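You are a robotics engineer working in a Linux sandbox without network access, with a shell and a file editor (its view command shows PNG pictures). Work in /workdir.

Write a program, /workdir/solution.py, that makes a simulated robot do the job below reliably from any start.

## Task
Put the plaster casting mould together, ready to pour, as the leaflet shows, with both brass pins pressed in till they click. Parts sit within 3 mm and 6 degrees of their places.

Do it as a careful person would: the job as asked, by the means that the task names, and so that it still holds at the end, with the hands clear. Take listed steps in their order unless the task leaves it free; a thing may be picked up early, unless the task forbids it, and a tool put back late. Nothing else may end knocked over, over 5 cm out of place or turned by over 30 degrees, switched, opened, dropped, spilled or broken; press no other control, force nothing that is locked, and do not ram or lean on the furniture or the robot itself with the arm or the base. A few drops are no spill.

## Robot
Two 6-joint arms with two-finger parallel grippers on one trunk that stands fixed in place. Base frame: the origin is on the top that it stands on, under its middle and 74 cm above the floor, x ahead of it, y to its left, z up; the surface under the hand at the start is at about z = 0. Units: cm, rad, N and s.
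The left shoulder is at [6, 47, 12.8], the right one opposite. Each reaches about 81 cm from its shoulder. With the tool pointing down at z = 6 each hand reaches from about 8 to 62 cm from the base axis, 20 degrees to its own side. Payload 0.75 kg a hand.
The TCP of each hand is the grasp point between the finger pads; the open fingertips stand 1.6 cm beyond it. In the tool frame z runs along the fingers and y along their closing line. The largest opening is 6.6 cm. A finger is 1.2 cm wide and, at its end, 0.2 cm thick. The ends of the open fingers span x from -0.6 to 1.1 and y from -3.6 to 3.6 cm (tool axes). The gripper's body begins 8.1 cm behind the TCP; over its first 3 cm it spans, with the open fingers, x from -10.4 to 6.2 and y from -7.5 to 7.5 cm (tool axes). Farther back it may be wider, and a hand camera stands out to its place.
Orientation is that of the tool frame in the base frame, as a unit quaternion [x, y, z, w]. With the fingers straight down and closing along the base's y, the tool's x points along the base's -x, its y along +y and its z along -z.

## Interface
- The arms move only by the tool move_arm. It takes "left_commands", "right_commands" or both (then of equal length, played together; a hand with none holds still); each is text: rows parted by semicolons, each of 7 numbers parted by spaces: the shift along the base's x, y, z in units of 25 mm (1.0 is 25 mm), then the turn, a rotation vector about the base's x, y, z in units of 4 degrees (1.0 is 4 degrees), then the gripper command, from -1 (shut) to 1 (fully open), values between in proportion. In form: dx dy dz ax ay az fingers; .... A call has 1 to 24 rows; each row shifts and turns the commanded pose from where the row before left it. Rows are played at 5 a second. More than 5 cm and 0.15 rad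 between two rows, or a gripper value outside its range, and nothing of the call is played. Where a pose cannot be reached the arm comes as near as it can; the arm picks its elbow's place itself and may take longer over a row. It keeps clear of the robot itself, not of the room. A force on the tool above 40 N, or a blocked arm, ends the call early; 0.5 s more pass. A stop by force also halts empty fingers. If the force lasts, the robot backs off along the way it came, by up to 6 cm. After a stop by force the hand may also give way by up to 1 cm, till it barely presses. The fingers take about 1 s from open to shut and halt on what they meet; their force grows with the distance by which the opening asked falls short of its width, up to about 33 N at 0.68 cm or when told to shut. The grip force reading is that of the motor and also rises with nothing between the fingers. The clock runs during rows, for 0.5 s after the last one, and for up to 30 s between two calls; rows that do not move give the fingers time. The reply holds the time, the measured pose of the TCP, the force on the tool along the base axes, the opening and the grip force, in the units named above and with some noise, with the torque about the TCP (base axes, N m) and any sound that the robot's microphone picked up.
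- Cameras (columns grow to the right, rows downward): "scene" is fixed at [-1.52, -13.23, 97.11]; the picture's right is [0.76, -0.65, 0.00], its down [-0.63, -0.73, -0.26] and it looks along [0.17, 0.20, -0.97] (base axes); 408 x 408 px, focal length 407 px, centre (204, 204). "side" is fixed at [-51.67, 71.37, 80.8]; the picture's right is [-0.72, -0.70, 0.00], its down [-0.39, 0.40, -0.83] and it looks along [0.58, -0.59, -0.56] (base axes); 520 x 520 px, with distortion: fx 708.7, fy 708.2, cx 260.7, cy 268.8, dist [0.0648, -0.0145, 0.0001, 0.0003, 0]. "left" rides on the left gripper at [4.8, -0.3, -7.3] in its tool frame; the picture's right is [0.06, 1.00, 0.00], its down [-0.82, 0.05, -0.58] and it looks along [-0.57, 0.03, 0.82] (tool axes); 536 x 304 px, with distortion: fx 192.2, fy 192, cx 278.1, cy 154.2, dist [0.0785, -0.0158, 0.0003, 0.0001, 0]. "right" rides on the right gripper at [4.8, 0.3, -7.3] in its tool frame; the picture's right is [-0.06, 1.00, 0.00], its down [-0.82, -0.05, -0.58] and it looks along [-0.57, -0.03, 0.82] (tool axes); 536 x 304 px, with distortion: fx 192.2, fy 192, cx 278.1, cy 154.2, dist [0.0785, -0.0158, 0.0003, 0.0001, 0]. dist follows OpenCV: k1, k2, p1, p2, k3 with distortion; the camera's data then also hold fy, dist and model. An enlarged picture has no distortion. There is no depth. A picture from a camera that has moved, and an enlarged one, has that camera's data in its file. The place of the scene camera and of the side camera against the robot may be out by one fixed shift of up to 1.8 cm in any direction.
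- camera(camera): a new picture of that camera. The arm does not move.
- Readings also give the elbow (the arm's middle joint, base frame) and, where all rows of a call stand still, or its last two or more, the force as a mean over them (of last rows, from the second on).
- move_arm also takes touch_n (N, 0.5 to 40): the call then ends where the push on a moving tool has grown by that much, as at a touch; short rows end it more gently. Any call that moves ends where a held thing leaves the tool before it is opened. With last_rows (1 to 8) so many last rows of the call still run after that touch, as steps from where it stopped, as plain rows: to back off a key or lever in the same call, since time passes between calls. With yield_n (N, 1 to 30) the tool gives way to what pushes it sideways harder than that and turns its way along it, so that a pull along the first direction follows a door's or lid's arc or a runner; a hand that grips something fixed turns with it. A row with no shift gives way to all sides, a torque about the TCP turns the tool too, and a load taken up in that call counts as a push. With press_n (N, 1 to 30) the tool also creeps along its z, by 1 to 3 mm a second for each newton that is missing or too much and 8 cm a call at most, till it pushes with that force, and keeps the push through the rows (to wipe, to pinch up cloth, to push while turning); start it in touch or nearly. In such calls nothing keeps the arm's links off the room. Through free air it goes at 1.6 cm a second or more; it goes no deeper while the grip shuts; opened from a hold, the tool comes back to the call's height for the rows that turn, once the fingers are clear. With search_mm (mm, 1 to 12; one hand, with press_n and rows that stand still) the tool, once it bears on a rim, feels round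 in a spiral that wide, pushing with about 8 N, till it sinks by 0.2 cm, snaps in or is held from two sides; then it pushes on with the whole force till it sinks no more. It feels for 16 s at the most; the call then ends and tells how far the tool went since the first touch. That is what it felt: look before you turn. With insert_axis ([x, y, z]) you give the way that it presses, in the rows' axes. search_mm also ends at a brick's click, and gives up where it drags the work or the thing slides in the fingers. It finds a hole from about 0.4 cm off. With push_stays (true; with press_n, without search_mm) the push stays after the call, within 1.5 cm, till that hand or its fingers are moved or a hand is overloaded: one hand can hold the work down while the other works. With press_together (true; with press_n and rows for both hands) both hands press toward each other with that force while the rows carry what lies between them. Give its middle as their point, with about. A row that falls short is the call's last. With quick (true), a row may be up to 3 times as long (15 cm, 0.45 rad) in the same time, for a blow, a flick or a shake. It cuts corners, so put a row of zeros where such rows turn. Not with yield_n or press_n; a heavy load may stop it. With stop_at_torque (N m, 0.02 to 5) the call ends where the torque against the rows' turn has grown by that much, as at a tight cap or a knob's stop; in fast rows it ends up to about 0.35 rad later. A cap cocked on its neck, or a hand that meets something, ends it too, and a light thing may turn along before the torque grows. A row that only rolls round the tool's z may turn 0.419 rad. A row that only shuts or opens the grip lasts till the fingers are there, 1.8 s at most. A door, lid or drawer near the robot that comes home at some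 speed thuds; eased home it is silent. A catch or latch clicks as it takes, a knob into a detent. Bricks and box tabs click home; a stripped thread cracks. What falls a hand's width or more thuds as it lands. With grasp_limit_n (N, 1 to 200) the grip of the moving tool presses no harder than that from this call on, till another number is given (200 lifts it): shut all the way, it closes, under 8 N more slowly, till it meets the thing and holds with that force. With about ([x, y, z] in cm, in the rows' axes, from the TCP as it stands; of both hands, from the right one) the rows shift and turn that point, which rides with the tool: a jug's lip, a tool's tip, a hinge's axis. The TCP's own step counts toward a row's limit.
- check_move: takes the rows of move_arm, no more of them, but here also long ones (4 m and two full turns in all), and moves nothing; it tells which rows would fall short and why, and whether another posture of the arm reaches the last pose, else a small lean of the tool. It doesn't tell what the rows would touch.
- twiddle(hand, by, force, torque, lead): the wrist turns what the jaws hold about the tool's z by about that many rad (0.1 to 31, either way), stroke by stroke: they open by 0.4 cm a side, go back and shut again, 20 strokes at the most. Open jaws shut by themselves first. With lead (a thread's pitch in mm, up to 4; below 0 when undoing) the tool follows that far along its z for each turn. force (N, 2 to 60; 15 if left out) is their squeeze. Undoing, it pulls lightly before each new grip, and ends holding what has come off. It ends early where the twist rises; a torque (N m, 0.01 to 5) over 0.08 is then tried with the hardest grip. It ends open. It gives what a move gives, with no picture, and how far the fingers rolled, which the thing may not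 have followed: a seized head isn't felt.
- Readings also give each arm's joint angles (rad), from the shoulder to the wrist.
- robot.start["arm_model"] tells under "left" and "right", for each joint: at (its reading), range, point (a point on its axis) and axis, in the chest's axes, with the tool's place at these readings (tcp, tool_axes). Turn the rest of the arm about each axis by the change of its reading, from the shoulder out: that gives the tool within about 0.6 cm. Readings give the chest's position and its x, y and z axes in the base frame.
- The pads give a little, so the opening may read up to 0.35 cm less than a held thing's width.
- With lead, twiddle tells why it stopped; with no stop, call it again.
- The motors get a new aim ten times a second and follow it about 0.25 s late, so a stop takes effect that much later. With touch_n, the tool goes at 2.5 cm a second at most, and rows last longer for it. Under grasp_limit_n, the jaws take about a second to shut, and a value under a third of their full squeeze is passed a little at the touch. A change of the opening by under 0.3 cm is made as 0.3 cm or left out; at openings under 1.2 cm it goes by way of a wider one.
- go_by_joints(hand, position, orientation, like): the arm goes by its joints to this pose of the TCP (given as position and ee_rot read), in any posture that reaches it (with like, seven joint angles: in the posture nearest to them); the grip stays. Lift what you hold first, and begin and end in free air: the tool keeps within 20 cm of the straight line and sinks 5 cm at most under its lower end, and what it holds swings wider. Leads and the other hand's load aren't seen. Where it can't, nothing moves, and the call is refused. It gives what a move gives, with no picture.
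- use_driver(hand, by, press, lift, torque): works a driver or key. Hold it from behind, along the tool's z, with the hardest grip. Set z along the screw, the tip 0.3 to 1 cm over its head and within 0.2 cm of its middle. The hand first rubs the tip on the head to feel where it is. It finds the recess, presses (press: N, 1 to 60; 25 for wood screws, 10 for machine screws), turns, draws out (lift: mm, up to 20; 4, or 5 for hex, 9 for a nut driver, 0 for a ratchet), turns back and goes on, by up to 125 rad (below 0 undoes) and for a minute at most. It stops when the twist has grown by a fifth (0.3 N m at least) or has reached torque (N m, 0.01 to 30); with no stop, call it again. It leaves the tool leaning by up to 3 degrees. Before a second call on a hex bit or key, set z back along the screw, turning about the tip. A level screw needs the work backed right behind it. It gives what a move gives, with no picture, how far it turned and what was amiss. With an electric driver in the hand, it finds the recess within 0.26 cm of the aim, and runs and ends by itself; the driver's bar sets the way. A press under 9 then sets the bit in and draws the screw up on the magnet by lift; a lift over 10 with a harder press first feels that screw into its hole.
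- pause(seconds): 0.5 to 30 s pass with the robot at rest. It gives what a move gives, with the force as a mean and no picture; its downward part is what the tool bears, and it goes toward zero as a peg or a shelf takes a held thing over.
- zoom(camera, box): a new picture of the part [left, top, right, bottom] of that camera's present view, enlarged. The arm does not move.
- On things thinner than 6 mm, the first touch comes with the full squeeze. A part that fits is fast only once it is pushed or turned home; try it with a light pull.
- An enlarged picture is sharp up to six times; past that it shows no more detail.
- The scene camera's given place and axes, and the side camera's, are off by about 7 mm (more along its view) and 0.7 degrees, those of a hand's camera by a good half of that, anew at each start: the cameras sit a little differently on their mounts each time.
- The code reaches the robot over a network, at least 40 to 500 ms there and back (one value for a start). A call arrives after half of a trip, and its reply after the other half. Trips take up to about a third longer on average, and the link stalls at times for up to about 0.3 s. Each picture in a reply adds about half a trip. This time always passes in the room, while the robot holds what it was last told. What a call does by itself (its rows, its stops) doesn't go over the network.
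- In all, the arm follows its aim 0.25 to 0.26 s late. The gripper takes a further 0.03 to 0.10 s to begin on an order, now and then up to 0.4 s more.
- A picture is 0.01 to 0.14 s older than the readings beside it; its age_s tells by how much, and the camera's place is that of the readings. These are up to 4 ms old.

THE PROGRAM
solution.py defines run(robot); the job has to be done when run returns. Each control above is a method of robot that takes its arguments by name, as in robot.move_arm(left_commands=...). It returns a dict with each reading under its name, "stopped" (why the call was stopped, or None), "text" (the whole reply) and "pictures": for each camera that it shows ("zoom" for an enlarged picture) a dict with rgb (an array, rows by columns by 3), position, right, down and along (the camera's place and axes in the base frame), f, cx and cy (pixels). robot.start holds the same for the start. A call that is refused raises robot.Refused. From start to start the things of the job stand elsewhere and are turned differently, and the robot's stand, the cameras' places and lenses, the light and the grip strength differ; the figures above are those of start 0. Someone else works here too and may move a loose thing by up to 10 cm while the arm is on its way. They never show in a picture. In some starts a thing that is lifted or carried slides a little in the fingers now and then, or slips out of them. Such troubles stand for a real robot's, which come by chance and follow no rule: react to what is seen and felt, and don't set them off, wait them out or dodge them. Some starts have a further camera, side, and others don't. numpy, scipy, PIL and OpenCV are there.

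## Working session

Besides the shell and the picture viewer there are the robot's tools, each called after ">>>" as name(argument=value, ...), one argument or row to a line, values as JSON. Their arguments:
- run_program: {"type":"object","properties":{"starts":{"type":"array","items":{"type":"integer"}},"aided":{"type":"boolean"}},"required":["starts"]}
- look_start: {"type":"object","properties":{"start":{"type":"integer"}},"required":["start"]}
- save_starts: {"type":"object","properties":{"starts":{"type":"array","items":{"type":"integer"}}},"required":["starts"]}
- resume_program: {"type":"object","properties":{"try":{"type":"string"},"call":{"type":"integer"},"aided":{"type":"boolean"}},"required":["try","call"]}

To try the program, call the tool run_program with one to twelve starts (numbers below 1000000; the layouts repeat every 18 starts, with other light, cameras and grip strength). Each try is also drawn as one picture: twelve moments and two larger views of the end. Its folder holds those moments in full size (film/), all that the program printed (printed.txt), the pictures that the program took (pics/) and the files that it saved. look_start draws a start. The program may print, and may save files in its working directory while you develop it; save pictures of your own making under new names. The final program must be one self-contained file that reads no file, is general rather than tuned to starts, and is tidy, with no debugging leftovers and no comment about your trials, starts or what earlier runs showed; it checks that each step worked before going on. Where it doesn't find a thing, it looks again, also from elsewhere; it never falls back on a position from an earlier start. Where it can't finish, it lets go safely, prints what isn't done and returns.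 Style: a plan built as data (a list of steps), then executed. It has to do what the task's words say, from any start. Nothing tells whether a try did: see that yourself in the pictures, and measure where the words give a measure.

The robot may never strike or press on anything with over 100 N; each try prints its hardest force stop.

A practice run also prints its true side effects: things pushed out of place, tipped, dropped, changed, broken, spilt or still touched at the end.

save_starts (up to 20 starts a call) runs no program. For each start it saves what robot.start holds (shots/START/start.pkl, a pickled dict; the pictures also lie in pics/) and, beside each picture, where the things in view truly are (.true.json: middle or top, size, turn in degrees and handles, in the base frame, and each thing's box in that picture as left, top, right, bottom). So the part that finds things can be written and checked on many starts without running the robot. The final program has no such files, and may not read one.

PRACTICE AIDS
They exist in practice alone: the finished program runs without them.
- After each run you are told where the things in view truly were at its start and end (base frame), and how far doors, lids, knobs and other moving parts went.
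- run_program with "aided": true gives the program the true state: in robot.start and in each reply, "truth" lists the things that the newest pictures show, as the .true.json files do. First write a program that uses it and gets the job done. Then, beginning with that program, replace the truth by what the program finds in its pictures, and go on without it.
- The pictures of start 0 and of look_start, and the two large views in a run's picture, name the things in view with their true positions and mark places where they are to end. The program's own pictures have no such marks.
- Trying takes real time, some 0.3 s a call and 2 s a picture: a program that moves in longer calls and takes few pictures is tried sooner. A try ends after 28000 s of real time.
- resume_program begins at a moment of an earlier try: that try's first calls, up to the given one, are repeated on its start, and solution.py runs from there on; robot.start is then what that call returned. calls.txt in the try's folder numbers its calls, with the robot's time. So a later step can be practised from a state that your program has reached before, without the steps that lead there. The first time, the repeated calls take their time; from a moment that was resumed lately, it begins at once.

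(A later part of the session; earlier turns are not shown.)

```bash
cd /workdir && cat src/30_*.py
```

```text
# ------------------------------------------------------------------ pictures

OPPONENT = np.array([[1 / 3, 1 / 3, 1 / 3], [1.0, -1.0, 0.0], [0.5, 0.5, -1.0]], np.float32)


class View:
    """A pinhole picture with its camera's pose (x right, y down, z along the view)."""

    def __init__(self, rgb, pose, f, centre, white=None):
        self.rgb, self.pose, self.f, self.centre, self.white = rgb, pose, f, np.array(centre, float), white
        self.size = np.array(rgb.shape[1::-1])
        self._maps = {}

    @classmethod
    def of(cls, picture):
        rot = Rotation.from_matrix(np.c_[picture["right"], picture["down"], picture["along"]]).as_matrix()
        rgb, f, centre = picture["rgb"], picture["f"], (picture["cx"] - 0.5, picture["cy"] - 0.5)
        view = cls(rgb, frame(rot, picture["position"]), f, centre)
        if "dist" not in picture:
            return view
        lens = np.array([[f, 0, centre[0]], [0, picture["fy"], centre[1]], [0, 0, 1]])
        ideal = np.array([[f, 0, centre[0]], [0, f, centre[1]], [0, 0, 1]])
        dist = np.array(picture["dist"], float)
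        maps = cv2.initUndistortRectifyMap(lens, dist, None, ideal, tuple(view.size), cv2.CV_32FC1)
        view.rgb = cv2.remap(rgb, *maps, cv2.INTER_LINEAR, borderMode=cv2.BORDER_REPLICATE)
        corners = cv2.undistortPoints(np.array([[(0.0, 0.0)], [view.size]]), lens, dist, P=ideal)
        return view.cut(*corners[:, 0])

    @property
    def eye(self):
        return self.pose[:3, 3]

    def project(self, points):
        local = moved(inverse(self.pose), points)
        return self.centre + self.f * local[..., :2] / np.maximum(local[..., 2:], 0.1)

    def contains(self, pixels, margin=2):
        return np.all((pixels >= margin) & (pixels <= self.size - 1 - margin), -1)

    def on_level(self, pixels, z):
        """Where the rays through pixels meet the level plane at height z."""
        offsets = (np.asarray(pixels, float) - self.centre) / self.f
        rays = offsets @ self.pose[:3, :2].T + self.pose[:3, 2]
        return self.eye + rays * (z - self.eye[2]) / np.minimum(rays[..., 2:], -1e-3)

    def pixels_per_cm(self, point):
        return self.f / max((point - self.eye) @ self.pose[:3, 2], 1.0)

    def cut(self, low, high, scale=1.0):
        """A part of the picture, resampled."""
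        low = np.clip(np.floor(low), 0, self.size - 8).astype(int)
        high = np.clip(np.ceil(high), low + 8, self.size).astype(int)
        rgb = cv2.resize(self.rgb[low[1]:high[1], low[0]:high[0]], None, fx=scale, fy=scale,
                         interpolation=cv2.INTER_AREA if scale < 1 else cv2.INTER_CUBIC)
        return View(rgb, self.pose, self.f * scale, (self.centre - low + 0.5) * scale - 0.5, self.white)

    def patch(self, point, reach, detail):
        """The picture round a point, `detail` pixels to the centimetre, and its share that lies in this picture."""
        scale, half = detail / self.pixels_per_cm(point), int(reach * detail)
        source = self.cut(self.project(point) - half / scale, self.project(point) + half / scale, scale)
        corner = np.round(source.project(point)) - half
        slid = np.c_[np.eye(2), -corner]
        rgb = cv2.warpAffine(source.rgb, slid, (2 * half, 2 * half), borderMode=cv2.BORDER_REPLICATE)
        inside = cv2.warpAffine(np.ones(source.rgb.shape[:2], np.float32), slid, (2 * half, 2 * half))
        return View(rgb, self.pose, source.f, source.centre - corner, self.white), inside

    def paste(self, other):
        """Lay another picture from the same camera into this one."""
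        scale = self.f / other.f
        cv2.warpAffine(other.rgb, np.c_[scale * np.eye(2), self.centre - scale * other.centre], tuple(self.size),
                       self.rgb, cv2.INTER_LINEAR, cv2.BORDER_TRANSPARENT)

    def likeness(self, tint):
        """For each pixel, how well its colour lies in a range of tints."""
        if tint not in self._maps:
            logs = np.log((cv2.GaussianBlur(self.rgb.astype(np.float32), (0, 0), 0.8) + 3) / (self.white + 3))
            excess = 0
            for value, (low, high) in zip((logs @ (1, -1, 0), logs @ (-1, 2, -1)), tint):
                excess += ((value - np.clip(value, low, high)) / min(0.25 * (high - low), 0.08)) ** 2
            self._maps[tint] = np.exp(-excess).astype(np.float32)
        return self._maps[tint]

    def slopes(self, blur):
        """Colour gradients along the columns and the rows, in contrast of a step edge."""
        if blur not in self._maps:
            image = cv2.transform(self.rgb.astype(np.float32), OPPONENT)
            light = cv2.blur(image[..., 0], (41, 41))[..., None] + 25
            image = cv2.GaussianBlur(image, (0, 0), blur)
            gain = 2.5 * np.hypot(blur, 1.0) / 8 / light
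            self._maps[blur] = [cv2.Sobel(image, cv2.CV_32F, *d) * gain for d in ((1, 0), (0, 1))]
        return self._maps[blur]


def sample(image, pixels):
    pixels = pixels.astype(np.float32)
    return cv2.remap(image, pixels[..., 0], pixels[..., 1], cv2.INTER_LINEAR)


@dataclass
class Edges:
    """Edge samples of posed shapes as one view should show them."""
    points: np.ndarray
    pixels: np.ndarray
    normals: np.ndarray
    weights: np.ndarray


def in_sight(view, points, screens):
    """Which points the picture shows, past screens that are each a (shape, pose, margin)."""
    keep = view.contains(view.project(points)) & ((points - view.eye) @ view.pose[:3, 2] > 1)
    for shape, pose, margin in screens:
        if not keep.any():
            break
        to_screen = inverse(pose)
        eye, local = moved(to_screen, view.eye), moved(to_screen, points[keep])
        if np.linalg.norm(np.cross(unit(local - eye), shape.centre - eye), axis=1).min() < shape.radius + margin:
            keep[keep] = ~shape.hides(eye, local, grow=margin)
    return keep


def expected_edges(view, items, screens=()):
    """The visible edge samples of items, each a (shape, pose), with screens in the way."""
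    points, tangents, lengths = [], [], []
    for k, (shape, pose) in enumerate(items):
        index = shape.visible(moved(inverse(pose), view.eye))
        world = moved(pose, shape.points[index])
        keep = in_sight(view, world, [(*item, 0.0) for j, item in enumerate(items) if j != k] + list(screens))
        points.append(world[keep])
        tangents.append(shape.tangents[index[keep]] @ pose[:3, :3].T)
        lengths.append(shape.lengths[index[keep]])
    points, tangents = np.vstack(points), np.vstack(tangents)
    pixels = view.project(points)
    run = (view.project(points + 0.01 * tangents) - pixels) * 100
    weights = np.minimum(np.linalg.norm(run, axis=1) * np.concatenate(lengths), 10.0)
    return Edges(points, pixels, unit(run)[:, ::-1] * (1, -1), weights)


def edge_strength(view, edges, reach, blur):
    """Contrast across each expected edge, at offsets of up to `reach` pixels along its normal."""
    offsets = np.linspace(-reach, reach, 2 * int(np.clip(np.ceil(reach / (0.6 * blur)), 2, 14)) + 1)
    spots = edges.pixels[:, None] + offsets[:, None] * edges.normals[:, None]
    gx, gy = (sample(g, spots) for g in view.slopes(blur))
    nx, ny = edges.normals.T[:, :, None, None]
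    across, along = np.linalg.norm(gx * nx + gy * ny, axis=2), np.linalg.norm(gy * nx - gx * ny, axis=2)
    return offsets, across, along


def edge_peaks(view, edges, reach, blur):
    """Offsets and trust of the picture's edges near each expected edge."""
    offsets, across, along = edge_strength(view, edges, reach, blur)
    before, mid, after = across[:, :-2], across[:, 1:-1], across[:, 2:]
    contrast = np.maximum(mid - 1.5 * along[:, 1:-1], 0)
    trust = ((mid > before) & (mid >= after)) * contrast ** 2 / (contrast ** 2 + 0.08 ** 2)
    between = 0.5 * (before - after) / np.minimum(before - 2 * mid + after, -1e-6)
    return offsets[1:-1] + np.clip(between, -0.5, 0.5) * (offsets[1] - offsets[0]), trust


def agreement(view, items, screens=(), within=1.5):
    """The share of the expected outline that the picture shows, and that outline's length."""
    edges = expected_edges(view, items, screens)
    if len(edges.points) < 5:
        return 0.0, 0.0
    found, trust = edge_peaks(view, edges, 2 * within + 1, 1.0)
    hits = np.max(trust * np.exp(-0.5 * (found / within) ** 2), axis=1)
    return np.average(hits, weights=edges.weights), edges.weights.sum()


def tint_spots(view, shape, pose, screens=()):
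    """Pixels on a posed shape, and pixels close round it."""
    eye = moved(inverse(pose), view.eye)
    round_it = shape.outer[~shape.hides(eye, eye + 3 * (shape.outer - eye), grow=0.25)]
    spots = (moved(pose, local) for local in (shape.inner, round_it))
    return [view.project(points[in_sight(view, points, screens)]) for points in spots]


def quality(view, kind, pose, screens=()):
    """How well the picture shows a thing at a pose, by edges and colour, and the share of it that is in sight."""
    within = np.clip(0.1 * view.pixels_per_cm(moved(pose, kind.shape.centre)), 1.0, 2.0)
    edge_score, length = agreement(view, [(kind.shape, pose)], screens, within)
    seen = in_sight(view, moved(pose, kind.shape.inner), screens).mean()
    if length < 15 or not seen:
        return 0.0, 0.0
    on, beside = tint_spots(view, kind.tinted, pose, screens)
    if view.white is None or not kind.tint_weight or not len(on) or not len(beside):
        return edge_score, seen
    fill, spill = (sample(view.likeness(kind.tint), spots[None]).mean() for spots in (on, beside))
    return (edge_score + kind.tint_weight * (fill - SPILL * spill)) / (1 + kind.tint_weight), seen


def twisted(twist, about):
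    """The rigid motion of a shift and a turn about a point."""
    return shift(twist[:3]) @ turn(twist[3:], about)


def pixel_slopes(view, edges, about):
    """How far each edge sample moves along its normal for each part of a twist about a point."""
    local = moved(inverse(view.pose), edges.points)
    lean = np.sum(edges.normals * local[:, :2], 1) / local[:, 2]
    pull = np.c_[edges.normals, -lean] @ view.pose[:3, :3].T * (view.f / local[:, 2:])
    return np.c_[pull, np.cross(edges.points - about, pull)]


def fit(views, items, doubt, about, screens=(), start=np.zeros(6), reach=10):
    """The twist about a point that lays the items' edges on those of the pictures, and its covariance.

    `doubt` is the covariance of the twist beforehand, and edges are sought within `reach` pixels of `start`.
    """
    basis = np.linalg.cholesky(doubt)
    state, normal = np.linalg.solve(basis, start), np.eye(6)
    for reach in [r for r in (12, 8, 5) if r <= reach] + [3.5, 2.5]:
        blur = 1.0 if reach < 6 else 1.5 if reach < 10 else 2.2
        motion = twisted(basis @ state, about)
        posed = [(shape, motion @ pose) for shape, pose in items]
        terms = [(pixel_slopes(view, edges, moved(motion, about)) @ basis, edges.weights / 12,
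                  *edge_peaks(view, edges, reach + blur, blur))
                 for view in views for edges in [expected_edges(view, posed, screens)] if len(edges.points) > 3]
        if not terms:
            break
        slope, weights, found, trust = (np.concatenate(t) for t in zip(*terms))
        step = np.zeros(6)
        for width in reach * np.array([0.7, 0.55, 0.42, 0.33, 0.26, 0.26]):
            near = trust * np.exp(-0.5 * ((found - (slope @ step)[:, None]) / width) ** 2)
            total = near.sum(1)
            target = np.sum(near * found, 1) / (total + 1e-9)
            weighted = slope.T * (weights * total / (total + 0.3) / max(0.5 * width, 0.5) ** 2)
            normal = weighted @ slope + np.eye(6)
            step = np.linalg.solve(normal, weighted @ target - state)
        state += step
    return basis @ state, basis @ np.linalg.inv(normal) @ basis.T


def spread(shifts, turns):
    """The covariance of a twist whose parts are independent."""
    return np.diag(np.r_[np.broadcast_to(shifts, 3), np.broadcast_to(turns, 3)] ** 2)


# ------------------------------------------------------------------ searching a picture

HEADINGS = 12
SPILL = 0.7


def heading_maps(view):
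    """For each edge direction, how clearly the picture shows such an edge at each pixel."""
    gx, gy = view.slopes(1.0)
    xx, xy, yy = (np.einsum("ijk,ijk->ij", a, b) for a, b in ((gx, gx), (gx, gy), (gy, gy)))
    strength = np.hypot(xx - yy, 2 * xy) + 1e-9
    cos, sin, strength = (xx - yy) / strength, 2 * xy / strength, strength / (strength + 0.1 ** 2)
    angles = np.arange(HEADINGS, dtype=np.float32)[:, None, None] * np.float32(2 * np.pi / HEADINGS)
    return strength * (np.maximum(cos * np.cos(angles) + sin * np.sin(angles), 0) ** 2 - 0.25) / np.float32(0.75)


def slide(maps, layers, pixels, reach):
    """The mean of the maps' layers over some pixels, for each shift of up to `reach` pixels."""
    windows = np.lib.stride_tricks.sliding_window_view(maps, (2 * reach + 1,) * 2, axis=(1, 2))
    col, row = np.clip(np.round(pixels).astype(int) - reach, 0, np.array(windows.shape[2:0:-1]) - 1).T
    return windows[layers, row, col].mean(0)


def slide_edges(maps, edges, reach, most=90):
    """How well edges match for each shift. Edges of all directions count nearly alike, however long they are."""
    headings = np.round(np.arctan2(*edges.normals.T[::-1]) * HEADINGS / np.pi).astype(int) % HEADINGS
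    lengths = np.convolve(np.tile(np.bincount(headings, edges.weights, HEADINGS), 3), np.ones(3), "same")
    running = np.cumsum(edges.weights / (lengths[HEADINGS + headings] + 0.1 * edges.weights.sum()))
    pick = np.searchsorted(running, (np.arange(most) + 0.5) / most * running[-1])
    return slide(maps, headings[pick], edges.pixels[pick], reach)


def resting_poses(kind, rests, step):
    """The poses in which a thing lies on the plane z = 0 with its middle over the origin."""
    for down, headings in rests:
        lying = turn(swing(np.array(down, float), -Z)) @ shift(-kind.shape.centre)
        lying[2, 3] -= moved(lying, kind.shape.corners)[:, 2].min()
        for heading in np.linspace(0, headings, max(1, round(headings / step)), endpoint=False):
            yield turn(Z * heading) @ lying


def seek(view, kind, tried, reach, places=1, poses=1):
    """Slide a thing in each of some poses over a picture, by up to `reach`. Gives the best, each as (score, pose)."""
    shape, radius = kind.shape, int(reach * kind.detail)
    patch, inside = view.patch(moved(tried[0], shape.centre), reach + 1.5 * shape.radius + 1, kind.detail)
    weight = 0.0 if view.white is None else kind.tint_weight
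    tint = (patch.likeness(kind.tint) * inside)[None] if weight else inside[None]
    if tint.sum() < 0.3 * (kind.tinted.radius * kind.detail) ** 2 * (kind in PARTS) + 1:
        return []
    maps, scores = heading_maps(patch) * inside, []
    for pose in tried:
        score = slide_edges(maps, expected_edges(patch, [(shape, pose)]), radius)
        if weight:
            fill, spill = (slide(tint, 0, spots[::1 + len(spots) // 35], radius)
                           for spots in tint_spots(patch, kind.tinted, pose))
            score = (score + weight * (fill - SPILL * spill)) / (1 + weight)
        scores.append(score.ravel())
    scores, found = np.array(scores), []
    shifts = grid(*[np.arange(-radius, radius + 1)] * 2)[:, ::-1]
    for _ in range(places):
        near = np.linalg.norm(shifts - shifts[scores.max(0).argmax()], axis=1) < 0.8 * shape.radius * kind.detail
        local = np.where(near, scores, -1)
        for k in np.argsort(-local.max(1))[:poses]:
            middle = moved(tried[k], shape.centre)
            there = patch.on_level(patch.project(middle) + shifts[local[k].argmax()], middle[2])
            found.append((local[k].max(), shift(there - middle) @ tried[k]))
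        scores[:, near] = -1
    return found


def ways_to_lie(kind, rests, spot):
    return [shift(spot) @ pose for pose in resting_poses(kind, rests, 4 / (kind.shape.radius * kind.detail))]


def identify(view, kind, spot, rests, screens):
    """The pose of a thing that lies near a spot as the picture bears it out best, with its quality."""
    reach, best = 1 + 0.2 * kind.shape.radius, (0.0, None)
    guesses = [pose for _, pose in seek(view, kind, ways_to_lie(kind, rests, spot), reach, poses=5)]
    if guesses and kind in PARTS:
        leans = [turn(Z * heading) @ turn(X * lean) @ turn(Z * (twist - heading)) for heading, lean, twist in
                 grid(np.arange(0, 360, 45), np.array([8, 15]) * (2 if kind is PIN else 1), (-6, 0, 6)) * DEG]
        tried = [shift(middle) @ lean @ shift(-middle) @ pose
                 for pose in guesses[:2] for middle in [moved(pose, kind.shape.centre)] for lean in leans]
        guesses += [pose for _, pose in seek(view, kind, tried, reach, poses=4)]
    for pose in guesses:
        about, doubt = moved(pose, kind.shape.centre), spread(0.7, (kind.tilt, kind.tilt, 0.1))
        twist, _ = fit([view], [(kind.shape, pose)], doubt, about, screens, reach=8)
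        pose = twisted(twist, about) @ pose
        score, seen = quality(view, kind, pose, screens)
        score = score * min(seen / 0.35, 1) - 0.8 / kind.shape.radius ** 1.3 * np.linalg.norm(levelling(kind, pose))
        best = max(best, (score, pose), key=lambda entry: entry[0])
    return best


def levelling(kind, pose):
    """The turn that would lay a thing flat in the nearest of its ways to lie."""
    down = -pose[2, :3]
    downs = np.array([twin[:3, :3] @ unit(rest) for rest, _ in kind.rests for twin in kind.twins])
    if kind.is_round:
        downs = downs[:, :1] * unit(down * (1, 1, 0)) + downs * Z
    return swing(pose[:3, :3] @ downs[np.argmax(downs @ down)], -Z)
```

```bash
cd /workdir && cat src/40_*.py
```

```text
# ------------------------------------------------------------------ what is known of where things are

class Trouble(Exception):
    """Something did not go as meant."""


class GiveUp(Exception):
    """Going on would do more harm than good."""


def carry_twist(pose):
    """The matrix that takes a twist in a frame's own axes to one about the origin."""
    rot = pose[:3, :3]
    return np.block([[rot, np.cross(pose[:3, 3], rot.T).T], [np.zeros((3, 3)), rot]])


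class Belief:
    """One Kalman filter over the errors of all cameras, joints and things, six to a node."""

    def __init__(self):
        self.nodes, self.covariance = [], np.zeros((0, 0))

    def add(self, node, covariance):
        node.belief, node.slot = self, slice(6 * len(self.nodes), 6 * len(self.nodes) + 6)
        self.nodes.append(node)
        self.covariance = np.pad(self.covariance, (0, 6))
        self.covariance[node.slot, node.slot] = covariance
        return node

    def slopes(self, node, about, seen_from=None):
        """How the errors twist a node about a point, relative to another node or to the room."""
        slopes = np.zeros((6, len(self.covariance)))
        for sign, link in ((1, node), (-1, seen_from)):
            while link is not None:
                slopes[:, link.slot] += sign * link.twists()
                link = link.parent
        return carry_twist(shift(-np.asarray(about))) @ slopes

    def doubt(self, slopes):
        return slopes @ self.covariance @ slopes.T

    def restate(self, node, slopes):
        """Let a node's errors be from now on these sums of the present ones."""
        change = np.eye(len(self.covariance))
        change[node.slot] = slopes
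        self.covariance = change @ self.covariance @ change.T

    def absorb(self, slopes, before, mean, after):
        """Take in that a quantity, with covariance `before`, has turned out as `mean` with covariance `after`."""
        gain = self.covariance @ slopes.T @ np.linalg.inv(before)
        self.covariance -= gain @ (before - after) @ gain.T
        self.covariance = (self.covariance + self.covariance.T) / 2
        for node in self.nodes:
            node.correct(gain[node.slot] @ mean)

    def measure(self, slopes, values, noise):
        noise = np.diag(np.broadcast_to(noise, len(values)) ** 2.0)
        self.absorb(slopes, self.doubt(slopes) + noise, values, np.zeros_like(noise))


class Node:
    """A frame whose pose is estimated, in the room or riding on a parent."""

    def __init__(self, local, parent=None):
        self.local, self.parent = local, parent

    @property
    def pose(self):
        return self.local if self.parent is None else self.parent.pose @ self.local

    def twists(self):
        return carry_twist(self.pose)

    def correct(self, error):
        self.local = self.local @ twisted(error, np.zeros(3))

    def loosen(self, covariance, at):
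        """Allow that it has moved by a twist about the origin of frame `at`, in that frame's axes."""
        into = carry_twist(inverse(self.pose) @ at)
        self.belief.covariance[self.slot, self.slot] += into @ covariance @ into.T

    def ride_on(self, parent):
        pose = self.pose
        self.belief.restate(self, carry_twist(inverse(pose)) @ self.belief.slopes(self, np.zeros(3), parent))
        self.parent, self.local = parent, pose if parent is None else inverse(parent.pose) @ pose

    def displace(self, motion):
        """Move the frame by a known motion in its own axes."""
        self.belief.restate(self, carry_twist(inverse(motion)) @ np.eye(len(self.belief.covariance))[self.slot])
        self.local = self.local @ motion


# ------------------------------------------------------------------ the arms

JOINT_AXES = (2, 1, 1, 2, 1, 2)
JOINT_STEPS = np.array([(0, 0, 0), (0, 0, 0), (5.955, 0, 30), (0, 0, 20), (0, 0, 10), (0, 0, 20)])
JOINT_RANGE = np.array([(-1.05, 1.32), (-1.2, 1.15), (0.5, 2.95), (-2.95, 2.95), (0.28, 2.12), (-2.97, 2.97)])
PARKED = np.array([-0.45, 0.0, 1.2, 0.0, 1.94, -0.45])
PLAY = np.array([5, 11, 7, 1.6, 1.6, 3]) * 1e-3
SAG = np.array([0, -15, -9, 0, 0, 0]) * 1e-3
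STIFFNESS = np.array([70, 220, 200, 35, 70, 10]) * 100.0


class Arm:
    """An arm with soft joints. `q` is what its motors read, `aim` what they are told, `offsets` their errors.

    `leads` tells how far its aim must lead each joint before it moves, backward and forward.
    """
    parent = None

    def __init__(self, robot, name):
        self.robot, self.name = robot, name
        side = 1 if name == "right" else -1
        self.signs = np.array([side, 1, 1, side, 1, side])
        self.shoulder = np.array([6, -47 * side, 12.8])
        self.offsets, self.leads, self.ways = np.zeros(6), SAG + np.outer((-1, 1), PLAY), np.zeros(6)
        self.jaws, self.held, self.grasp, self.clicked, self.calibrated = 1.0, None, None, False, False
        self.astray, self.failures = False, []
        self.read(robot.start)
        self.aim = self.q

    def frames(self, q):
        """The frame after each joint; the last one is the tool's."""
        angles = q * self.signs
        frames, pose = [], shift(self.shoulder)
        for k, axis in enumerate(JOINT_AXES):
            step = np.tile(shift(JOINT_STEPS[k]), angles.shape[:-1] + (1, 1))
            a, b = (axis + 1) % 3, (axis + 2) % 3
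            step[..., a, a] = step[..., b, b] = np.cos(angles[..., k])
            step[..., b, a] = np.sin(angles[..., k])
            step[..., a, b] = -step[..., b, a]
            pose = pose @ step
            frames.append(pose)
        return frames

    def solve(self, poses):
        """The joint angles that put the tool at poses."""
        wrist = poses[..., :3, 3] - 20 * poses[..., :3, 2] - self.shoulder
        upper, crook = np.hypot(5.955, 30), np.arctan2(5.955, 30)
        bend = np.arccos(np.clip((np.sum(wrist ** 2, -1) - upper ** 2 - 900) / (60 * upper), -1, 1))
        lean = (np.arctan2(np.hypot(wrist[..., 0], wrist[..., 1]), wrist[..., 2])
                - np.arctan2(30 * np.sin(bend), upper + 30 * np.cos(bend)))
        q = np.zeros(poses.shape[:-2] + (6,))
        q[..., 0] = np.arctan2(wrist[..., 1], wrist[..., 0]) * self.signs[0]
        q[..., 1], q[..., 2] = lean - crook, bend + crook
        rot = inverse(self.frames(q)[2]) @ poses
        q[..., 3] = np.arctan2(rot[..., 1, 2], rot[..., 0, 2]) * self.signs[3]
        q[..., 4] = np.arccos(np.clip(rot[..., 2, 2], -1, 1))
        q[..., 5] = np.arctan2(rot[..., 2, 1], -rot[..., 2, 0]) * self.signs[5]
        return q

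    def readings_at(self, poses):
        return self.solve(poses) - self.offsets

    def pose_at(self, q):
        return self.frames(q + self.offsets)[5]

    @property
    def pose(self):
        return self.pose_at(self.q)

    def twists(self):
        frames = self.frames(self.q + self.offsets)
        return np.array([carry_twist(f)[:, 3 + axis] for f, axis in zip(frames, JOINT_AXES)]).T * self.signs

    def correct(self, error):
        self.offsets = self.offsets + error

    def loosen(self, angles):
        self.belief.covariance[self.slot, self.slot] += np.diag(np.broadcast_to(angles, 6) ** 2)

    def fingers(self, shapes):
        return [(shape, self.pose @ shift(0, side * self.width / 2, 0)) for shape, side in zip(shapes, SIDES)]

    def read(self, reply):
        pose = self.frames(np.delete(reply[f"{self.name}_joint angles"], 2))[5]
        pose[:3, 3] = reply[f"{self.name}_position"]
        self.q, self.width = self.solve(pose), reply[f"{self.name}_gripper_width"]
        self.force = np.array(reply.get(f"{self.name}_mean force", reply[f"{self.name}_ft_force"]))
        self.clicked |= any(sound in reply["text"] for sound in ("click", "snap"))

    def send(self, aims, rest=2):
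        """Play a row for each of the joint aims, then some that stand still."""
        aims = np.array([self.aim, *aims])
        aims = np.vstack([aims, np.tile(aims[-1], (rest, 1))])
        self.loosen(np.sqrt(np.abs(np.diff(aims, axis=0)).sum()) * np.array([4, 4, 4, 8, 8, 8]) * 1e-4)
        while len(aims) > 1:
            poses = self.frames(aims[:25])[5]
            rows = np.c_[np.diff(poses[:, :3, 3], axis=0) / 2.5, rotvec_of(poses[1:] @ inverse(poses[:-1])) / (4 * DEG)]
            text = ";".join(" ".join(f"{value:.5f}" for value in (*row, self.jaws)) for row in rows)
            reply = self.robot.move_arm(**{f"{self.name}_commands": text})
            self.read(reply)
            self.aim, aims = aims[len(rows)], aims[24:]
            if reply["stopped"] or np.abs(self.aim - self.q).max() > 0.25:
                self.aim, self.astray = self.q, True
                raise Trouble(f"the {self.name} arm was stopped: {reply['stopped'] or 'it fell short'}")

    def paced(self, corners, pace):
        """Joint angles, one set a row, along straight legs between corners, starting and ending gently."""
        fine = np.vstack([np.linspace(a, b, 20) for a, b in zip(corners[:-1], corners[1:])])
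        poses = self.frames(fine)[5]
        lengths = np.max([np.linalg.norm(np.diff(poses[:, :3, 3], axis=0), axis=1) / 3.2,
                          np.linalg.norm(rotvec_of(poses[1:] @ inverse(poses[:-1])), axis=1) / 0.1,
                          np.abs(np.diff(fine, axis=0)).max(1) / 0.12], axis=0)
        covered = np.r_[0, np.cumsum(lengths)] / pace
        rows = np.arange(int(covered[-1]) + 1 + 2 * (covered[-1] > 1))
        shares = np.cumsum(np.minimum(np.minimum(rows + 1, len(rows) - rows), 3))
        return np.array([np.interp(shares / shares[-1] * covered[-1], covered, joint) for joint in fine.T]).T

    def follow(self, corners, pace=1.0):
        """Pass through joint readings in free air, and learn from the end how far the aims must lead."""
        start, anchor, ways, aims = self.q, self.q, np.zeros(6), []
        for q in self.paced([start, *corners], pace):
            going = np.abs(q - anchor) > 0.0007
            ways, anchor = np.where(going, np.sign(q - anchor), ways), np.where(going, q, anchor)
            aims.append(q + self.lead(ways))
        self.send(aims)
        error, went = self.aim - self.q - self.lead(ways), self.q - start
        if np.abs(went).max() > 0.15:
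            self.leads += error * (ways != 0)
        else:
            self.leads += [ways < 0, ways > 0] * np.where(went * ways > 0.001, 0.6, 1.0) * error
        play = np.clip((self.leads[1] - self.leads[0]) / 2, 0.3 * PLAY, 2 * PLAY)
        self.leads = np.clip(self.leads.mean(0), SAG - 0.03, SAG + 0.03) + np.outer((-1, 1), play)
        self.ways = np.where(ways != 0, ways, self.ways)

    def lead(self, ways):
        """By how much the aims must lead the joints to move them in these directions, or to leave them at rest."""
        return np.select([ways < 0, ways > 0], self.leads, np.clip(self.aim - self.q, *self.leads))

    def glide(self, pose, pace=0.5):
        """Move the tool along a straight line."""
        start = self.pose
        shares = np.linspace(0, 1, 2 + int(gap(start, pose)[0]))[1:]
        corners = self.readings_at(np.array([blend(start, pose, share) for share in shares]))
        if np.abs(np.diff([self.q, *corners], axis=0)).max() > 0.5 or posture_room(corners).min() < -0.04:
            raise Trouble(f"the {self.name} arm cannot go straight there")
        self.follow(corners, pace)

    def slopes_at(self, point):
        """How each joint shifts and turns a point that rides on the tool."""
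        return carry_twist(shift(-moved(self.pose, point))) @ self.twists()

    def settle(self, pose, within, point=TIP):
        """Bring the tool to a pose, trimming with as few joints as will do, since each that moves may overshoot."""
        if gap(pose, self.pose)[0] > 0.3 or gap(pose, self.pose)[1] > 0.03:
            self.glide(pose)
        weights = 1 / np.array([within, within, 1.5 * within, *[0.008 + within / 15] * 3])
        for _ in range(8):
            miss = weights * np.r_[moved(pose, point) - moved(self.pose, point), rotvec_of(pose @ inverse(self.pose))]
            if miss @ miss < 1.5:
                return
            slopes, used = weights[:, None] * self.slopes_at(point), grid(*[(0, 1)] * 6)[1:]
            steps = np.linalg.pinv(slopes * used[:, None]) @ miss
            risks = used * np.where(steps * self.ways > 0, 0.0006, 0.0016) * np.linalg.norm(slopes, axis=0)
            misses = np.sum((steps @ slopes.T - miss) ** 2 + risks ** 2, axis=1)
            if misses.min() > 0.9 * miss @ miss:
                return
            self.follow([self.q + steps[misses.argmin()]])

    def push(self, way, depth, limit, point=TIP):
        """Go along a direction by `depth`, or till a click, or till a force of `limit` gets the tool no farther.

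        Tells how far it went, and leaves the arm at ease.
        """
        start, first, gone, force, self.clicked = self.pose, self.q, 0.0, 0.0, False
        ways = self.readings_at(shift(min(depth, 1.0) * way) @ start) - first
        lead = self.lead(ways * (np.abs(ways) > 0.001))
        while gone < depth - 0.07 and force <= limit and not self.clicked and np.linalg.norm(self.force) < 34:
            ahead = self.readings_at(shift(min(gone + 0.22, depth) * way) @ start)
            self.send([ahead + lead + force * way @ self.slopes_at(point)[:3] / STIFFNESS])
            before, gone = gone, way @ (moved(self.pose, point) - moved(start, point))
            force = max(force + 3.0 * (gone - before < 0.06) - 3.0 * (gone - before > 0.3), 0.0)
        if force:
            self.send(self.paced([self.aim, self.q + self.leads.mean(0)], 0.5))
        return gone

    def set_jaws(self, opening):
        jaws = 2 * min(opening, WIDEST) / WIDEST - 1
        if abs(jaws - self.jaws) > 0.01:
            self.jaws = jaws
            self.send([], rest=4)

    def take_over(self, rise):
        """Rise by the joints, so that their aims are known from here on."""
        aim = np.clip(self.readings_at(shift(0, 0, rise) @ self.pose), *JOINT_RANGE.T)
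        pose = self.frames(aim)[5]
        self.read(self.robot.go_by_joints(hand=self.name, position=pose[:3, 3].tolist(),
                                          orientation=Rotation.from_matrix(pose[:3, :3]).as_quat().tolist(),
                                          like=np.insert(aim, 2, 0).tolist()))
        self.aim, self.astray, self.leads = aim, False, SAG + np.outer((-1, 1), PLAY)


def posture_room(q):
    """How far each posture is from the nearest end of a joint's working range."""
    return np.minimum(q - JOINT_RANGE[:, 0], JOINT_RANGE[:, 1] - q).min(-1)
```

```bash
cd /workdir && cat src/50_*.py
```

```text
# ------------------------------------------------------------------ the lie of the table

CELL = 0.25
MAP_X, MAP_Y = np.arange(-20, 95, CELL), np.arange(-80, 80, CELL)
MAP_POINTS = grid(MAP_X, MAP_Y).reshape(len(MAP_X), len(MAP_Y), 2)
WORK_AREA = np.array([(-7, -56), (78, 50)])
POLE = Shape([lathe([(4.5, 0), (4.5, 9)], sides=16),
              np.vstack([ring(2.6, 9, sides=12), ring(3.2, 70, (-14, 0), sides=12)])], step=5)
PEDESTAL = Shape([lathe([(10.5, 0), (10.5, 2.2)], sides=16), lathe([(6.5, 0), (6.5, 17)], sides=16)], step=5)
LEAFLET_STAND = Shape([[(x, y, z) for x in (-21, 21) for y, z in ((-9.65, 0), (-9.65, 0.5), (5.4, 26.5), (9.7, 0))]],
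                      step=5)
CLOTH_TINT = ((-2.0, -0.15), (-1.0, 2.0))


def map_cells(points):
    return tuple(np.clip(np.rint((points[..., k] - axis[0]) / CELL).astype(int), 0, len(axis) - 1)
                 for k, axis in enumerate((MAP_X, MAP_Y)))


def raise_heights(heights, shape, pose):
    for solid, planes in zip(shape.solids, shape.planes):
        rows, cols = map_cells(moved(pose, solid))
        part = np.s_[rows.min():rows.max() + 1, cols.min():cols.max() + 1]
        planes = planes @ inverse(pose)
        rise = np.where(np.abs(planes[:, 2]) < 1e-6, 1e-6, planes[:, 2])
        levels = (0.03 * (1 - rise ** 2) - planes[:, 3] - MAP_POINTS[part] @ planes[:, :2].T) / rise
        top, bottom = levels[..., rise > 0].min(-1), levels[..., rise < 0].max(-1)
        heights[part] = np.maximum(heights[part], np.where(top >= bottom, top, 0))


class Terrain:
    """A height map that tells how much room there is round points."""
    REACHES = np.array([-1, 0, 1, 2, 3, 4, 6, 8, 12, 16, 22, 30])

    def __init__(self, heights):
        self.heights = heights
        kernels = [cv2.getStructuringElement(form, (3, 3)) for form in (cv2.MORPH_CROSS, cv2.MORPH_RECT)]
        grown = itertools.accumulate(range(self.REACHES[-1]), lambda h, k: cv2.dilate(h, kernels[k % 2]),
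                                     initial=heights)
        layers = [layer for k, layer in enumerate(grown) if k in self.REACHES]
        self.layers = np.stack([cv2.erode(heights, kernels[0])] + layers, -1)
        self.least = np.r_[-np.inf, (self.REACHES[:-1] + 0.5) * CELL].astype(np.float32)

    def room(self, points):
        above = points[..., 2:].astype(np.float32) - self.layers[map_cells(points)]
        return np.maximum(above, self.least).min(-1)


# ------------------------------------------------------------------ the things on it, and the cameras

GOOD_MATCH, NO_MATCH = 0.42, 0.28
SEARCHES = {  # for the parts that have no colour of their own: ways to lie, likeliest first, and the match needed
    HALF: [([(down, ALL_ROUND) for down in (-Z, (0.2, 0, -1))], 0.44),
           ([(down, ALL_ROUND) for down in ((0.1, 0.2, -1), (0.1, -0.2, -1), (-0.2, 0, -1))], 0.44),
           (HALF.rests[1:], 0.58)],
    COLLAR: [(COLLAR.rests[:1], 0.5), ([((0.3, 0, -1), ALL_ROUND)], 0.5), (COLLAR.rests[1:], 0.65)]}


class Thing(Node):
    def __init__(self, kind, pose):
        super().__init__(pose)
        self.kind, self.goal, self.presses, self.clicked = kind, None, 0, False

    @property
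    def middle(self):
        return moved(self.pose, self.kind.shape.centre)

    @property
    def item(self):
        return self.kind.shape, self.pose

    def may_have_moved(self, shifts, turns):
        self.loosen(spread(shifts, turns), shift(self.middle))


class Camera(Node):
    def __init__(self, robot, name, arm=None):
        picture = robot.start["pictures"][name]
        self.robot, self.name, self.white = robot, name, None
        self.size, self.lens = np.array(picture["rgb"].shape[1::-1]), View.of(picture)
        self.mount = inverse(arm.pose) @ self.lens.pose if arm else self.lens.pose
        super().__init__(self.mount, arm)

    def current(self, view):
        view.pose, view.white = self.pose, self.white
        return view

    def picture(self):
        view = View.of(self.robot.camera(camera=self.name)["pictures"][self.name])
        if self.parent:
            self.parent.q = self.parent.solve(view.pose @ inverse(self.mount))
        return self.current(view)

    def close_up(self, point, reach):
        """A picture that shows at least `reach` round a point, enlarged unless the camera rides on a hand."""
        if self.parent:
            return self.picture()
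        lens = self.current(self.lens)
        half = np.clip(reach * lens.pixels_per_cm(point), self.size[0] / 12, self.size.min() / 2 - 1)
        middle = np.clip(lens.project(point) + (self.size - lens.size) / 2, half + 0.5, self.size - half - 0.5)
        reply = self.robot.zoom(camera=self.name, box=np.r_[middle - half, middle + half].tolist())
        return self.current(View.of(reply["pictures"]["zoom"]))

    def mosaic(self):
        """The whole work area in one sharp picture."""
        view = self.picture()
        detail = view.pixels_per_cm(np.r_[WORK_AREA.mean(0), 0])
        whole, side = view.cut((0, 0), view.size, 8.5 / detail), self.size[0] * detail / 8.5
        area = view.project(np.insert(grid(*np.linspace(*WORK_AREA, 20).T), 2, 0, axis=1))
        area = area[view.contains(area)]
        counts = np.ceil(np.ptp(area, axis=0) / side).astype(int)
        for pixel in grid(*map(np.linspace, area.min(0) + side / 2, area.max(0) - side / 2, counts)):
            if np.any(np.abs(area - pixel).max(1) < side / 2):
                spot = view.on_level(pixel, 0)
                whole.paste(self.close_up(spot, 0.52 * side / view.pixels_per_cm(spot)))
        return whole


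class World:
    """All that is known of the things. `places` lists for each part where it belongs on the foot."""

    def __init__(self, robot, places):
        self.belief, self.things, self.mirages, self.places = Belief(), [], [], places
        self.cloth = np.zeros(MAP_POINTS.shape[:2], np.float32)
        self.arms = [self.belief.add(Arm(robot, name), spread(0.012, 0.04)) for name in ("right", "left")]
        self.fixed = [self.belief.add(Camera(robot, name), spread(1.3, 0.012))
                      for name in ("scene", "side") if name in robot.start["pictures"]]
        for arm in self.arms:
            arm.camera = self.belief.add(Camera(robot, arm.name, arm), spread((0.25, 0.25, 0.5), 0.005))

    def all_of(self, kind):
        return [thing for thing in self.things if thing.kind is kind]

    @property
    def foot(self):
        return self.all_of(FOOT)[0]

    @property
    def board(self):
        return self.all_of(BOARD)[0]

    def fixtures(self):
        return [(POLE, np.eye(4))] + [(PEDESTAL, shift(arm.shoulder * (1, 1, 0))) for arm in self.arms]

    def heights(self, without=()):
        heights = np.zeros_like(self.cloth)
        for thing in self.things:
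            if thing not in without and thing.parent not in self.arms:
                raise_heights(heights, LEAFLET_STAND if thing.kind is LEAFLET else thing.kind.shape, thing.pose)
            if thing.kind is BOARD:
                for *seat, radius in SEATS[PIN] + SEATS[FUNNEL]:
                    heights[np.linalg.norm(MAP_POINTS - moved(thing.pose, seat)[:2], axis=2) < radius] = seat[2]
        return heights

    def ground(self):
        """The heights of all that loose parts can lie on."""
        return self.heights([thing for thing in self.things if thing.kind not in (BOARD, FOOT) and not thing.goal])

    def obstacles(self, without=()):
        heights = np.maximum(self.heights(without), self.cloth)
        for item in self.fixtures():
            raise_heights(heights, *item)
        return heights

    def screens(self, camera, without=()):
        """All that may stand in a camera's way."""
        screens = [(*thing.item, 0.0 if thing.kind in (BOARD, FOOT) else 0.04)
                   for thing in self.things if thing not in without]
        for arm in self.arms:
            frames = arm.frames(arm.q + arm.offsets)
            screens += [(*item, 0.06) for item in arm.fingers(FINGERS) if arm not in without]
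            if arm is not camera.parent:
                screens += [(PALM, frames[5], 0.3), (LINK, frames[1], 0.3), (LINK, frames[2], 0.3)]
        return screens + [(POLE, np.eye(4), 0.0)]

    # -------------------------------------------------------------- following things that are known

    def align(self, camera, view, node, items, screens, detail):
        """Lay items that ride on a node over a picture. Gives the motion, and what to tell the belief."""
        view = camera.current(view)
        corners = np.vstack([moved(pose, shape.corners) for shape, pose in items])
        edges = expected_edges(view, items, screens)
        if edges.weights.sum() < 25:
            return None, None
        about = edges.points.mean(0)
        slopes = self.belief.slopes(node, about, camera)
        doubt = self.belief.doubt(slopes) + spread(0.025, 0.003)
        across = np.c_[view.pose[:3, :2].T, np.zeros((2, 3))]
        sideways = across @ doubt @ across.T
        wander, start = 3 * np.sqrt(np.linalg.eigvalsh(sideways)[-1]), np.zeros(6)
        if wander * view.pixels_per_cm(about) > 10 and wander * detail > 3:
            patch, inside = view.patch(about, wander + 1.3 * np.linalg.norm(edges.points - about, axis=1).max(), detail)
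            reach = int(wander * detail)
            score = slide_edges(heading_maps(patch) * inside, expected_edges(patch, items, screens), reach)
            shifts = grid(*[np.arange(-reach, reach + 1) / detail] * 2)[:, ::-1]
            pulls = shifts @ np.linalg.inv(sideways)
            start = doubt @ across.T @ pulls[np.argmax(score.ravel() - 0.01 * np.sum(pulls * shifts, 1))]
        pixels, border = view.project(corners), wander * view.pixels_per_cm(about) + 30
        part = view.cut(pixels.min(0) - border, pixels.max(0) + border, min(1, 20 / view.pixels_per_cm(about)))
        slope = pixel_slopes(part, expected_edges(part, items, screens), about)
        reach = 3 * np.sqrt(np.mean(np.sum(slope @ doubt * slope, 1))) + 3
        twist, after = fit([part], items, doubt, about, screens, start, min(reach, 8 if start.any() else 12))
        return twisted(twist, about), (slopes, doubt, twist, after)

    def observe(self, camera, view, thing):
        """Correct the belief by a picture of a thing. Tells whether it is there, or None if that cannot be told."""
        screens = self.screens(camera, [thing])
        motion, news = self.align(camera, view, thing, [thing.item], screens, thing.kind.detail)
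        if motion is None:
            return None
        score, seen = quality(view, thing.kind, motion @ thing.pose, screens)
        _, doubt, twist, _ = news
        if score < GOOD_MATCH or twist @ np.linalg.solve(doubt, twist) > 40:
            return None if seen < 0.4 or NO_MATCH < score < GOOD_MATCH else False
        self.belief.absorb(*news)
        if thing.kind is FOOT and seen > 0.5:
            on, _ = tint_spots(camera.current(view), *thing.item, screens)
            camera.white = np.median(sample(view.rgb, on[None])[0], axis=0).astype(np.float32)
        return True

    def refit(self, camera, view, thing, looseness, at, guesses=()):
        """Observe a thing that may have slid or tipped, or be at another guess, taking the least change that fits."""
        screens, known, options = self.screens(camera, [thing]), self.belief.covariance, []
        for (level, scale), guess in itertools.product(enumerate((1, 4, 9)), [thing.local, *guesses]):
            thing.local, self.belief.covariance = guess, known.copy()
            thing.loosen(looseness * scale ** 2, thing.pose @ at)
            motion, news = self.align(camera, view, thing, [thing.item], screens, thing.kind.detail)
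            sound = motion is not None and news[2] @ np.linalg.solve(news[1], news[2]) < 25
            score = quality(view, thing.kind, motion @ thing.pose, screens)[0] if sound else 0.0
            options.append((max(score, GOOD_MATCH) - 0.05 * level, guess, self.belief.covariance))
        _, thing.local, self.belief.covariance = max(options, key=lambda option: option[0])
        return self.observe(camera, view, thing)

    def review(self, camera, view, without=()):
        """Observe all that a picture shows sharply. Gives the things that it shows not to be there."""
        return [thing for thing in self.things
                if thing not in without and thing.kind not in (LEAFLET, BOARD) and thing.parent not in self.arms
                and camera.current(view).pixels_per_cm(thing.middle) > 0.7 * thing.kind.detail
                and self.observe(camera, view, thing) is False]

    def share_seen(self, lens, pose, thing):
        """How much of a thing a camera would see from a pose."""
        view = View(lens.rgb, pose, lens.f, lens.centre)
        screens = [(*other.item, 0.0) for other in self.things if other is not thing] + [(POLE, np.eye(4), 0.0)]
        return in_sight(view, moved(thing.pose, thing.kind.shape.inner), screens).mean()

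    def observe_fingers(self, arm, view):
        blades, screens = arm.fingers(BLADES), []
        motion, news = self.align(arm.camera, view, arm, blades, screens, 8.0)
        if agreement(view, [(shape, motion @ pose) for shape, pose in blades])[0] > 0.6:
            self.belief.absorb(*news)

    def look(self, things, cameras):
        """Look at things with cameras. Tells for each whether it is where it is thought to be (None: unseen)."""
        verdicts = [[] for _ in things]
        for camera in cameras:
            points = np.vstack([moved(thing.pose, thing.kind.shape.inner) for thing in things])
            shown = in_sight(camera.current(camera.lens), points, self.screens(camera, things))
            if shown.mean() < 0.05:
                continue
            middle = (points.min(0) + points.max(0)) / 2
            view = camera.close_up(middle, np.linalg.norm(points - middle, axis=1).max() + 2)
            for thing, verdict in zip(things, verdicts):
                verdict.append(self.observe(camera, view, thing))
        return [True if True in verdict else False if False in verdict else None for verdict in verdicts]

    def rest(self, thing):
        """Use that a thing rests on what is under it, and flat where it can."""
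        kind = thing.kind
        ground = self.ground()
        down = -thing.pose[2, :3]
        if kind.is_round and abs(down[2]) < 0.99:
            thing.displace(turn(Z * np.arctan2(down[1], down[0])))
        tilt = levelling(kind, thing.pose)
        skin = np.vstack([kind.shape.corners, kind.shape.points])
        points = moved(turn(tilt, thing.middle) @ thing.pose, skin)
        levels = ground[map_cells(points[points[:, 2] < points[:, 2].min() + 0.15])]
        flat = np.ptp(levels) < 0.1 and np.linalg.norm(tilt) < (0.2 if kind.shape.radius < 3 else 0.08)
        if flat or not kind.grasps:
            height = {FOOT: BOARD_TOP, BOARD: 0, LEAFLET: 0.25}.get(kind, np.median(levels)) - points[:, 2].min()
            self.belief.measure(self.belief.slopes(thing, thing.middle)[2:5], np.r_[height, tilt[:2]],
                                (0.03, *[0.04 / kind.shape.radius] * 2))
        else:
            points = moved(thing.pose, skin)
            gaps = points[:, 2] - cv2.erode(ground, np.ones((3, 3)))[map_cells(points)]
            self.belief.measure(self.belief.slopes(thing, points[gaps.argmin()])[2:3], -gaps.min(keepdims=True), 0.4)

    # -------------------------------------------------------------- finding things

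    def missing(self):
        return [kind for kind, count in WANTED.items() if len(self.all_of(kind)) < count]

    def forget(self, thing):
        self.things = [other for other in self.things if thing not in (other, other.parent)]

    def is_free(self, kind, pose):
        """Whether a thing could be there without being in something that is known."""
        points = moved(pose, kind.shape.inner)
        solids = [({LEAFLET: LEAFLET_STAND, BOARD: BOARD.tinted}.get(thing.kind, thing.kind.shape), thing.pose)
                  for thing in self.things] + self.fixtures()
        return kind not in PARTS or all(np.mean(shape.distance(moved(inverse(at), points)) < 0) < 0.25
                                        for shape, at in solids)

    def ground_at(self, view, pixels):
        """Where the rays through pixels meet the mould, or else a level between the table's and the board's."""
        spots = view.on_level(pixels, 0.8)
        if self.all_of(BOARD) and self.all_of(FOOT):
            mould = [thing for thing in self.things if thing.goal and thing.kind in (HALF, COLLAR)] + [self.foot]
            for level in np.arange(BOARD_TOP + FOOT_TOP, 18, 0.8):
                tops = view.on_level(pixels, level)
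                for thing in mould:
                    hit = thing.kind.shape.distance(moved(inverse(thing.pose), tops - 0.4 * Z)) < 0
                    spots[hit] = tops[hit]
        return spots

    def candidates(self, camera, view, kind, rests):
        """Spots in a picture where a thing of some kind may lie, best first."""
        found, kept, screens = [], [], self.screens(camera, self.all_of(BOARD) + self.all_of(FOOT))
        spacing = view.f * (0.12 if kind in (HALF, LEAFLET) else 0.2)
        for spot in self.ground_at(view, grid(*[np.arange(spacing / 3, n + spacing / 2, spacing) for n in view.size])):
            reach = 0.55 * spacing / view.pixels_per_cm(spot)
            near = np.all(np.abs(spot[:2] - np.clip(spot[:2], *WORK_AREA)) < reach)
            if kind in PARTS:
                near &= BOARD.shape.distance(moved(inverse(self.board.pose), spot[None]))[0] < reach + 16
            if near and (camera.parent is None or np.linalg.norm(spot - view.eye) < 45):
                found += seek(view, kind, ways_to_lie(kind, rests, spot), reach, places=3)
        for _, pose in sorted(found, key=lambda entry: -entry[0]):
            under = np.r_[moved(pose, kind.shape.centre)[:2], moved(pose, kind.shape.corners)[:, 2].min()]
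            spot = self.ground_at(view, view.project(under[None]))[0]
            pose = shift(spot - under) @ pose
            apart = all(np.linalg.norm(spot - other) > 0.7 * kind.shape.radius for other in kept)
            if apart and np.all(spot[:2] == np.clip(spot[:2], *WORK_AREA)) and self.is_free(kind, pose) \
                    and in_sight(view, moved(pose, kind.shape.inner), screens).mean() > 0.25:
                kept.append(spot)
                yield spot

    def adopt(self, camera, view, kind, pose, doubt):
        thing = self.belief.add(Thing(kind, pose), np.zeros((6, 6)))
        thing.ride_on(camera)
        self.belief.restate(thing, np.zeros((6, len(self.belief.covariance))))
        thing.ride_on(None)
        thing.may_have_moved(doubt, (kind.tilt / 2, kind.tilt / 2, 0.05))
        self.things.append(thing)
        self.observe(camera, view, thing)
        return thing

    def find_seated(self, camera, view, kind, poses):
        """Add things that a picture shows at any of some exact poses."""
        screens = self.screens(camera)
        for pose in poses:
            middle = moved(pose, kind.shape.centre)
            if kind in self.missing() and all(np.linalg.norm(thing.middle - middle) > 1.5 for thing in self.all_of(kind)):
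                twist, _ = fit([view], [(kind.shape, pose)], spread(0.1, 0.03), middle, screens, reach=5)
                pose = twisted(twist, middle) @ pose
                score, seen = quality(view, kind, pose, screens)
                if score > 0.55 and seen > 0.3:
                    self.adopt(camera, view, kind, pose, 0.2)

    def find(self, camera, view, kind):
        """Add the things of a kind that are missing, as far as a picture shows them."""
        if kind not in self.missing() or (kind in PARTS and {BOARD, FOOT} & set(self.missing())):
            return
        view = camera.current(view)
        if kind in PARTS:
            self.find_seated(camera, view, kind, [self.board.pose @ shift(seat[:3]) for seat in SEATS.get(kind, ())]
                             + [self.foot.pose @ place for owner, place in self.places if owner is kind])
        for rests, enough in SEARCHES.get(kind, [(kind.rests, 0.58 if kind in PARTS else 0.44)]):
            judged = []
            for spot in itertools.islice(self.candidates(camera, view, kind, rests), 7):
                if kind not in self.missing():
                    return
                if camera.parent is None and any(mirage.kind is kind and np.linalg.norm((mirage.middle - spot)[:2]) < 1.5
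                                                 for mirage in self.mirages):
                    continue
                screens = self.screens(camera, self.all_of(BOARD) + self.all_of(FOOT))
                score, pose = identify(view, kind, spot, rests, screens)
                if 0.42 < score < 0.72 and view.pixels_per_cm(spot) < 2 * kind.detail and camera.parent is None:
                    score, pose = identify(camera.close_up(spot, 2 * kind.shape.radius), kind, spot, rests, screens)
                if score > enough + 0.12 and self.is_free(kind, pose):
                    self.rest(self.adopt(camera, view, kind, pose, 1.0))
                elif score > enough:
                    judged.append((score, pose))
            for _, pose in sorted(judged, key=lambda entry: -entry[0]):
                if kind in self.missing() and self.is_free(kind, pose):
                    self.rest(self.adopt(camera, view, kind, pose, 1.0))
            if kind not in self.missing():
                return

    def map_cloth(self, camera, view):
        """Take each big patch of cloth colour for a heap."""
        points = np.insert(MAP_POINTS, 2, 1.5, axis=2)
        cloth = sample(camera.current(view).likeness(CLOTH_TINT), view.project(points)) > 0.5
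        for thing in self.all_of(CLAMP) + self.all_of(LEAFLET):
            cloth[cloth] = ~thing.kind.shape.hides(moved(inverse(thing.pose), view.eye),
                                                   moved(inverse(thing.pose), points[cloth] * (1, 1, 0.1)), grow=0.5)
        cloth = cv2.morphologyEx(cloth.astype(np.uint8), cv2.MORPH_OPEN, np.ones((3, 3)))
        cloth = cv2.morphologyEx(cloth, cv2.MORPH_CLOSE, cv2.getStructuringElement(cv2.MORPH_ELLIPSE, (17, 17)))
        _, labels, stats, _ = cv2.connectedComponentsWithStats(cloth)
        cloth[stats[labels, cv2.CC_STAT_AREA] * CELL ** 2 < 25] = 0
        self.cloth = np.minimum(2 * CELL * cv2.distanceTransform(cloth, cv2.DIST_L2, 3), 12)
```

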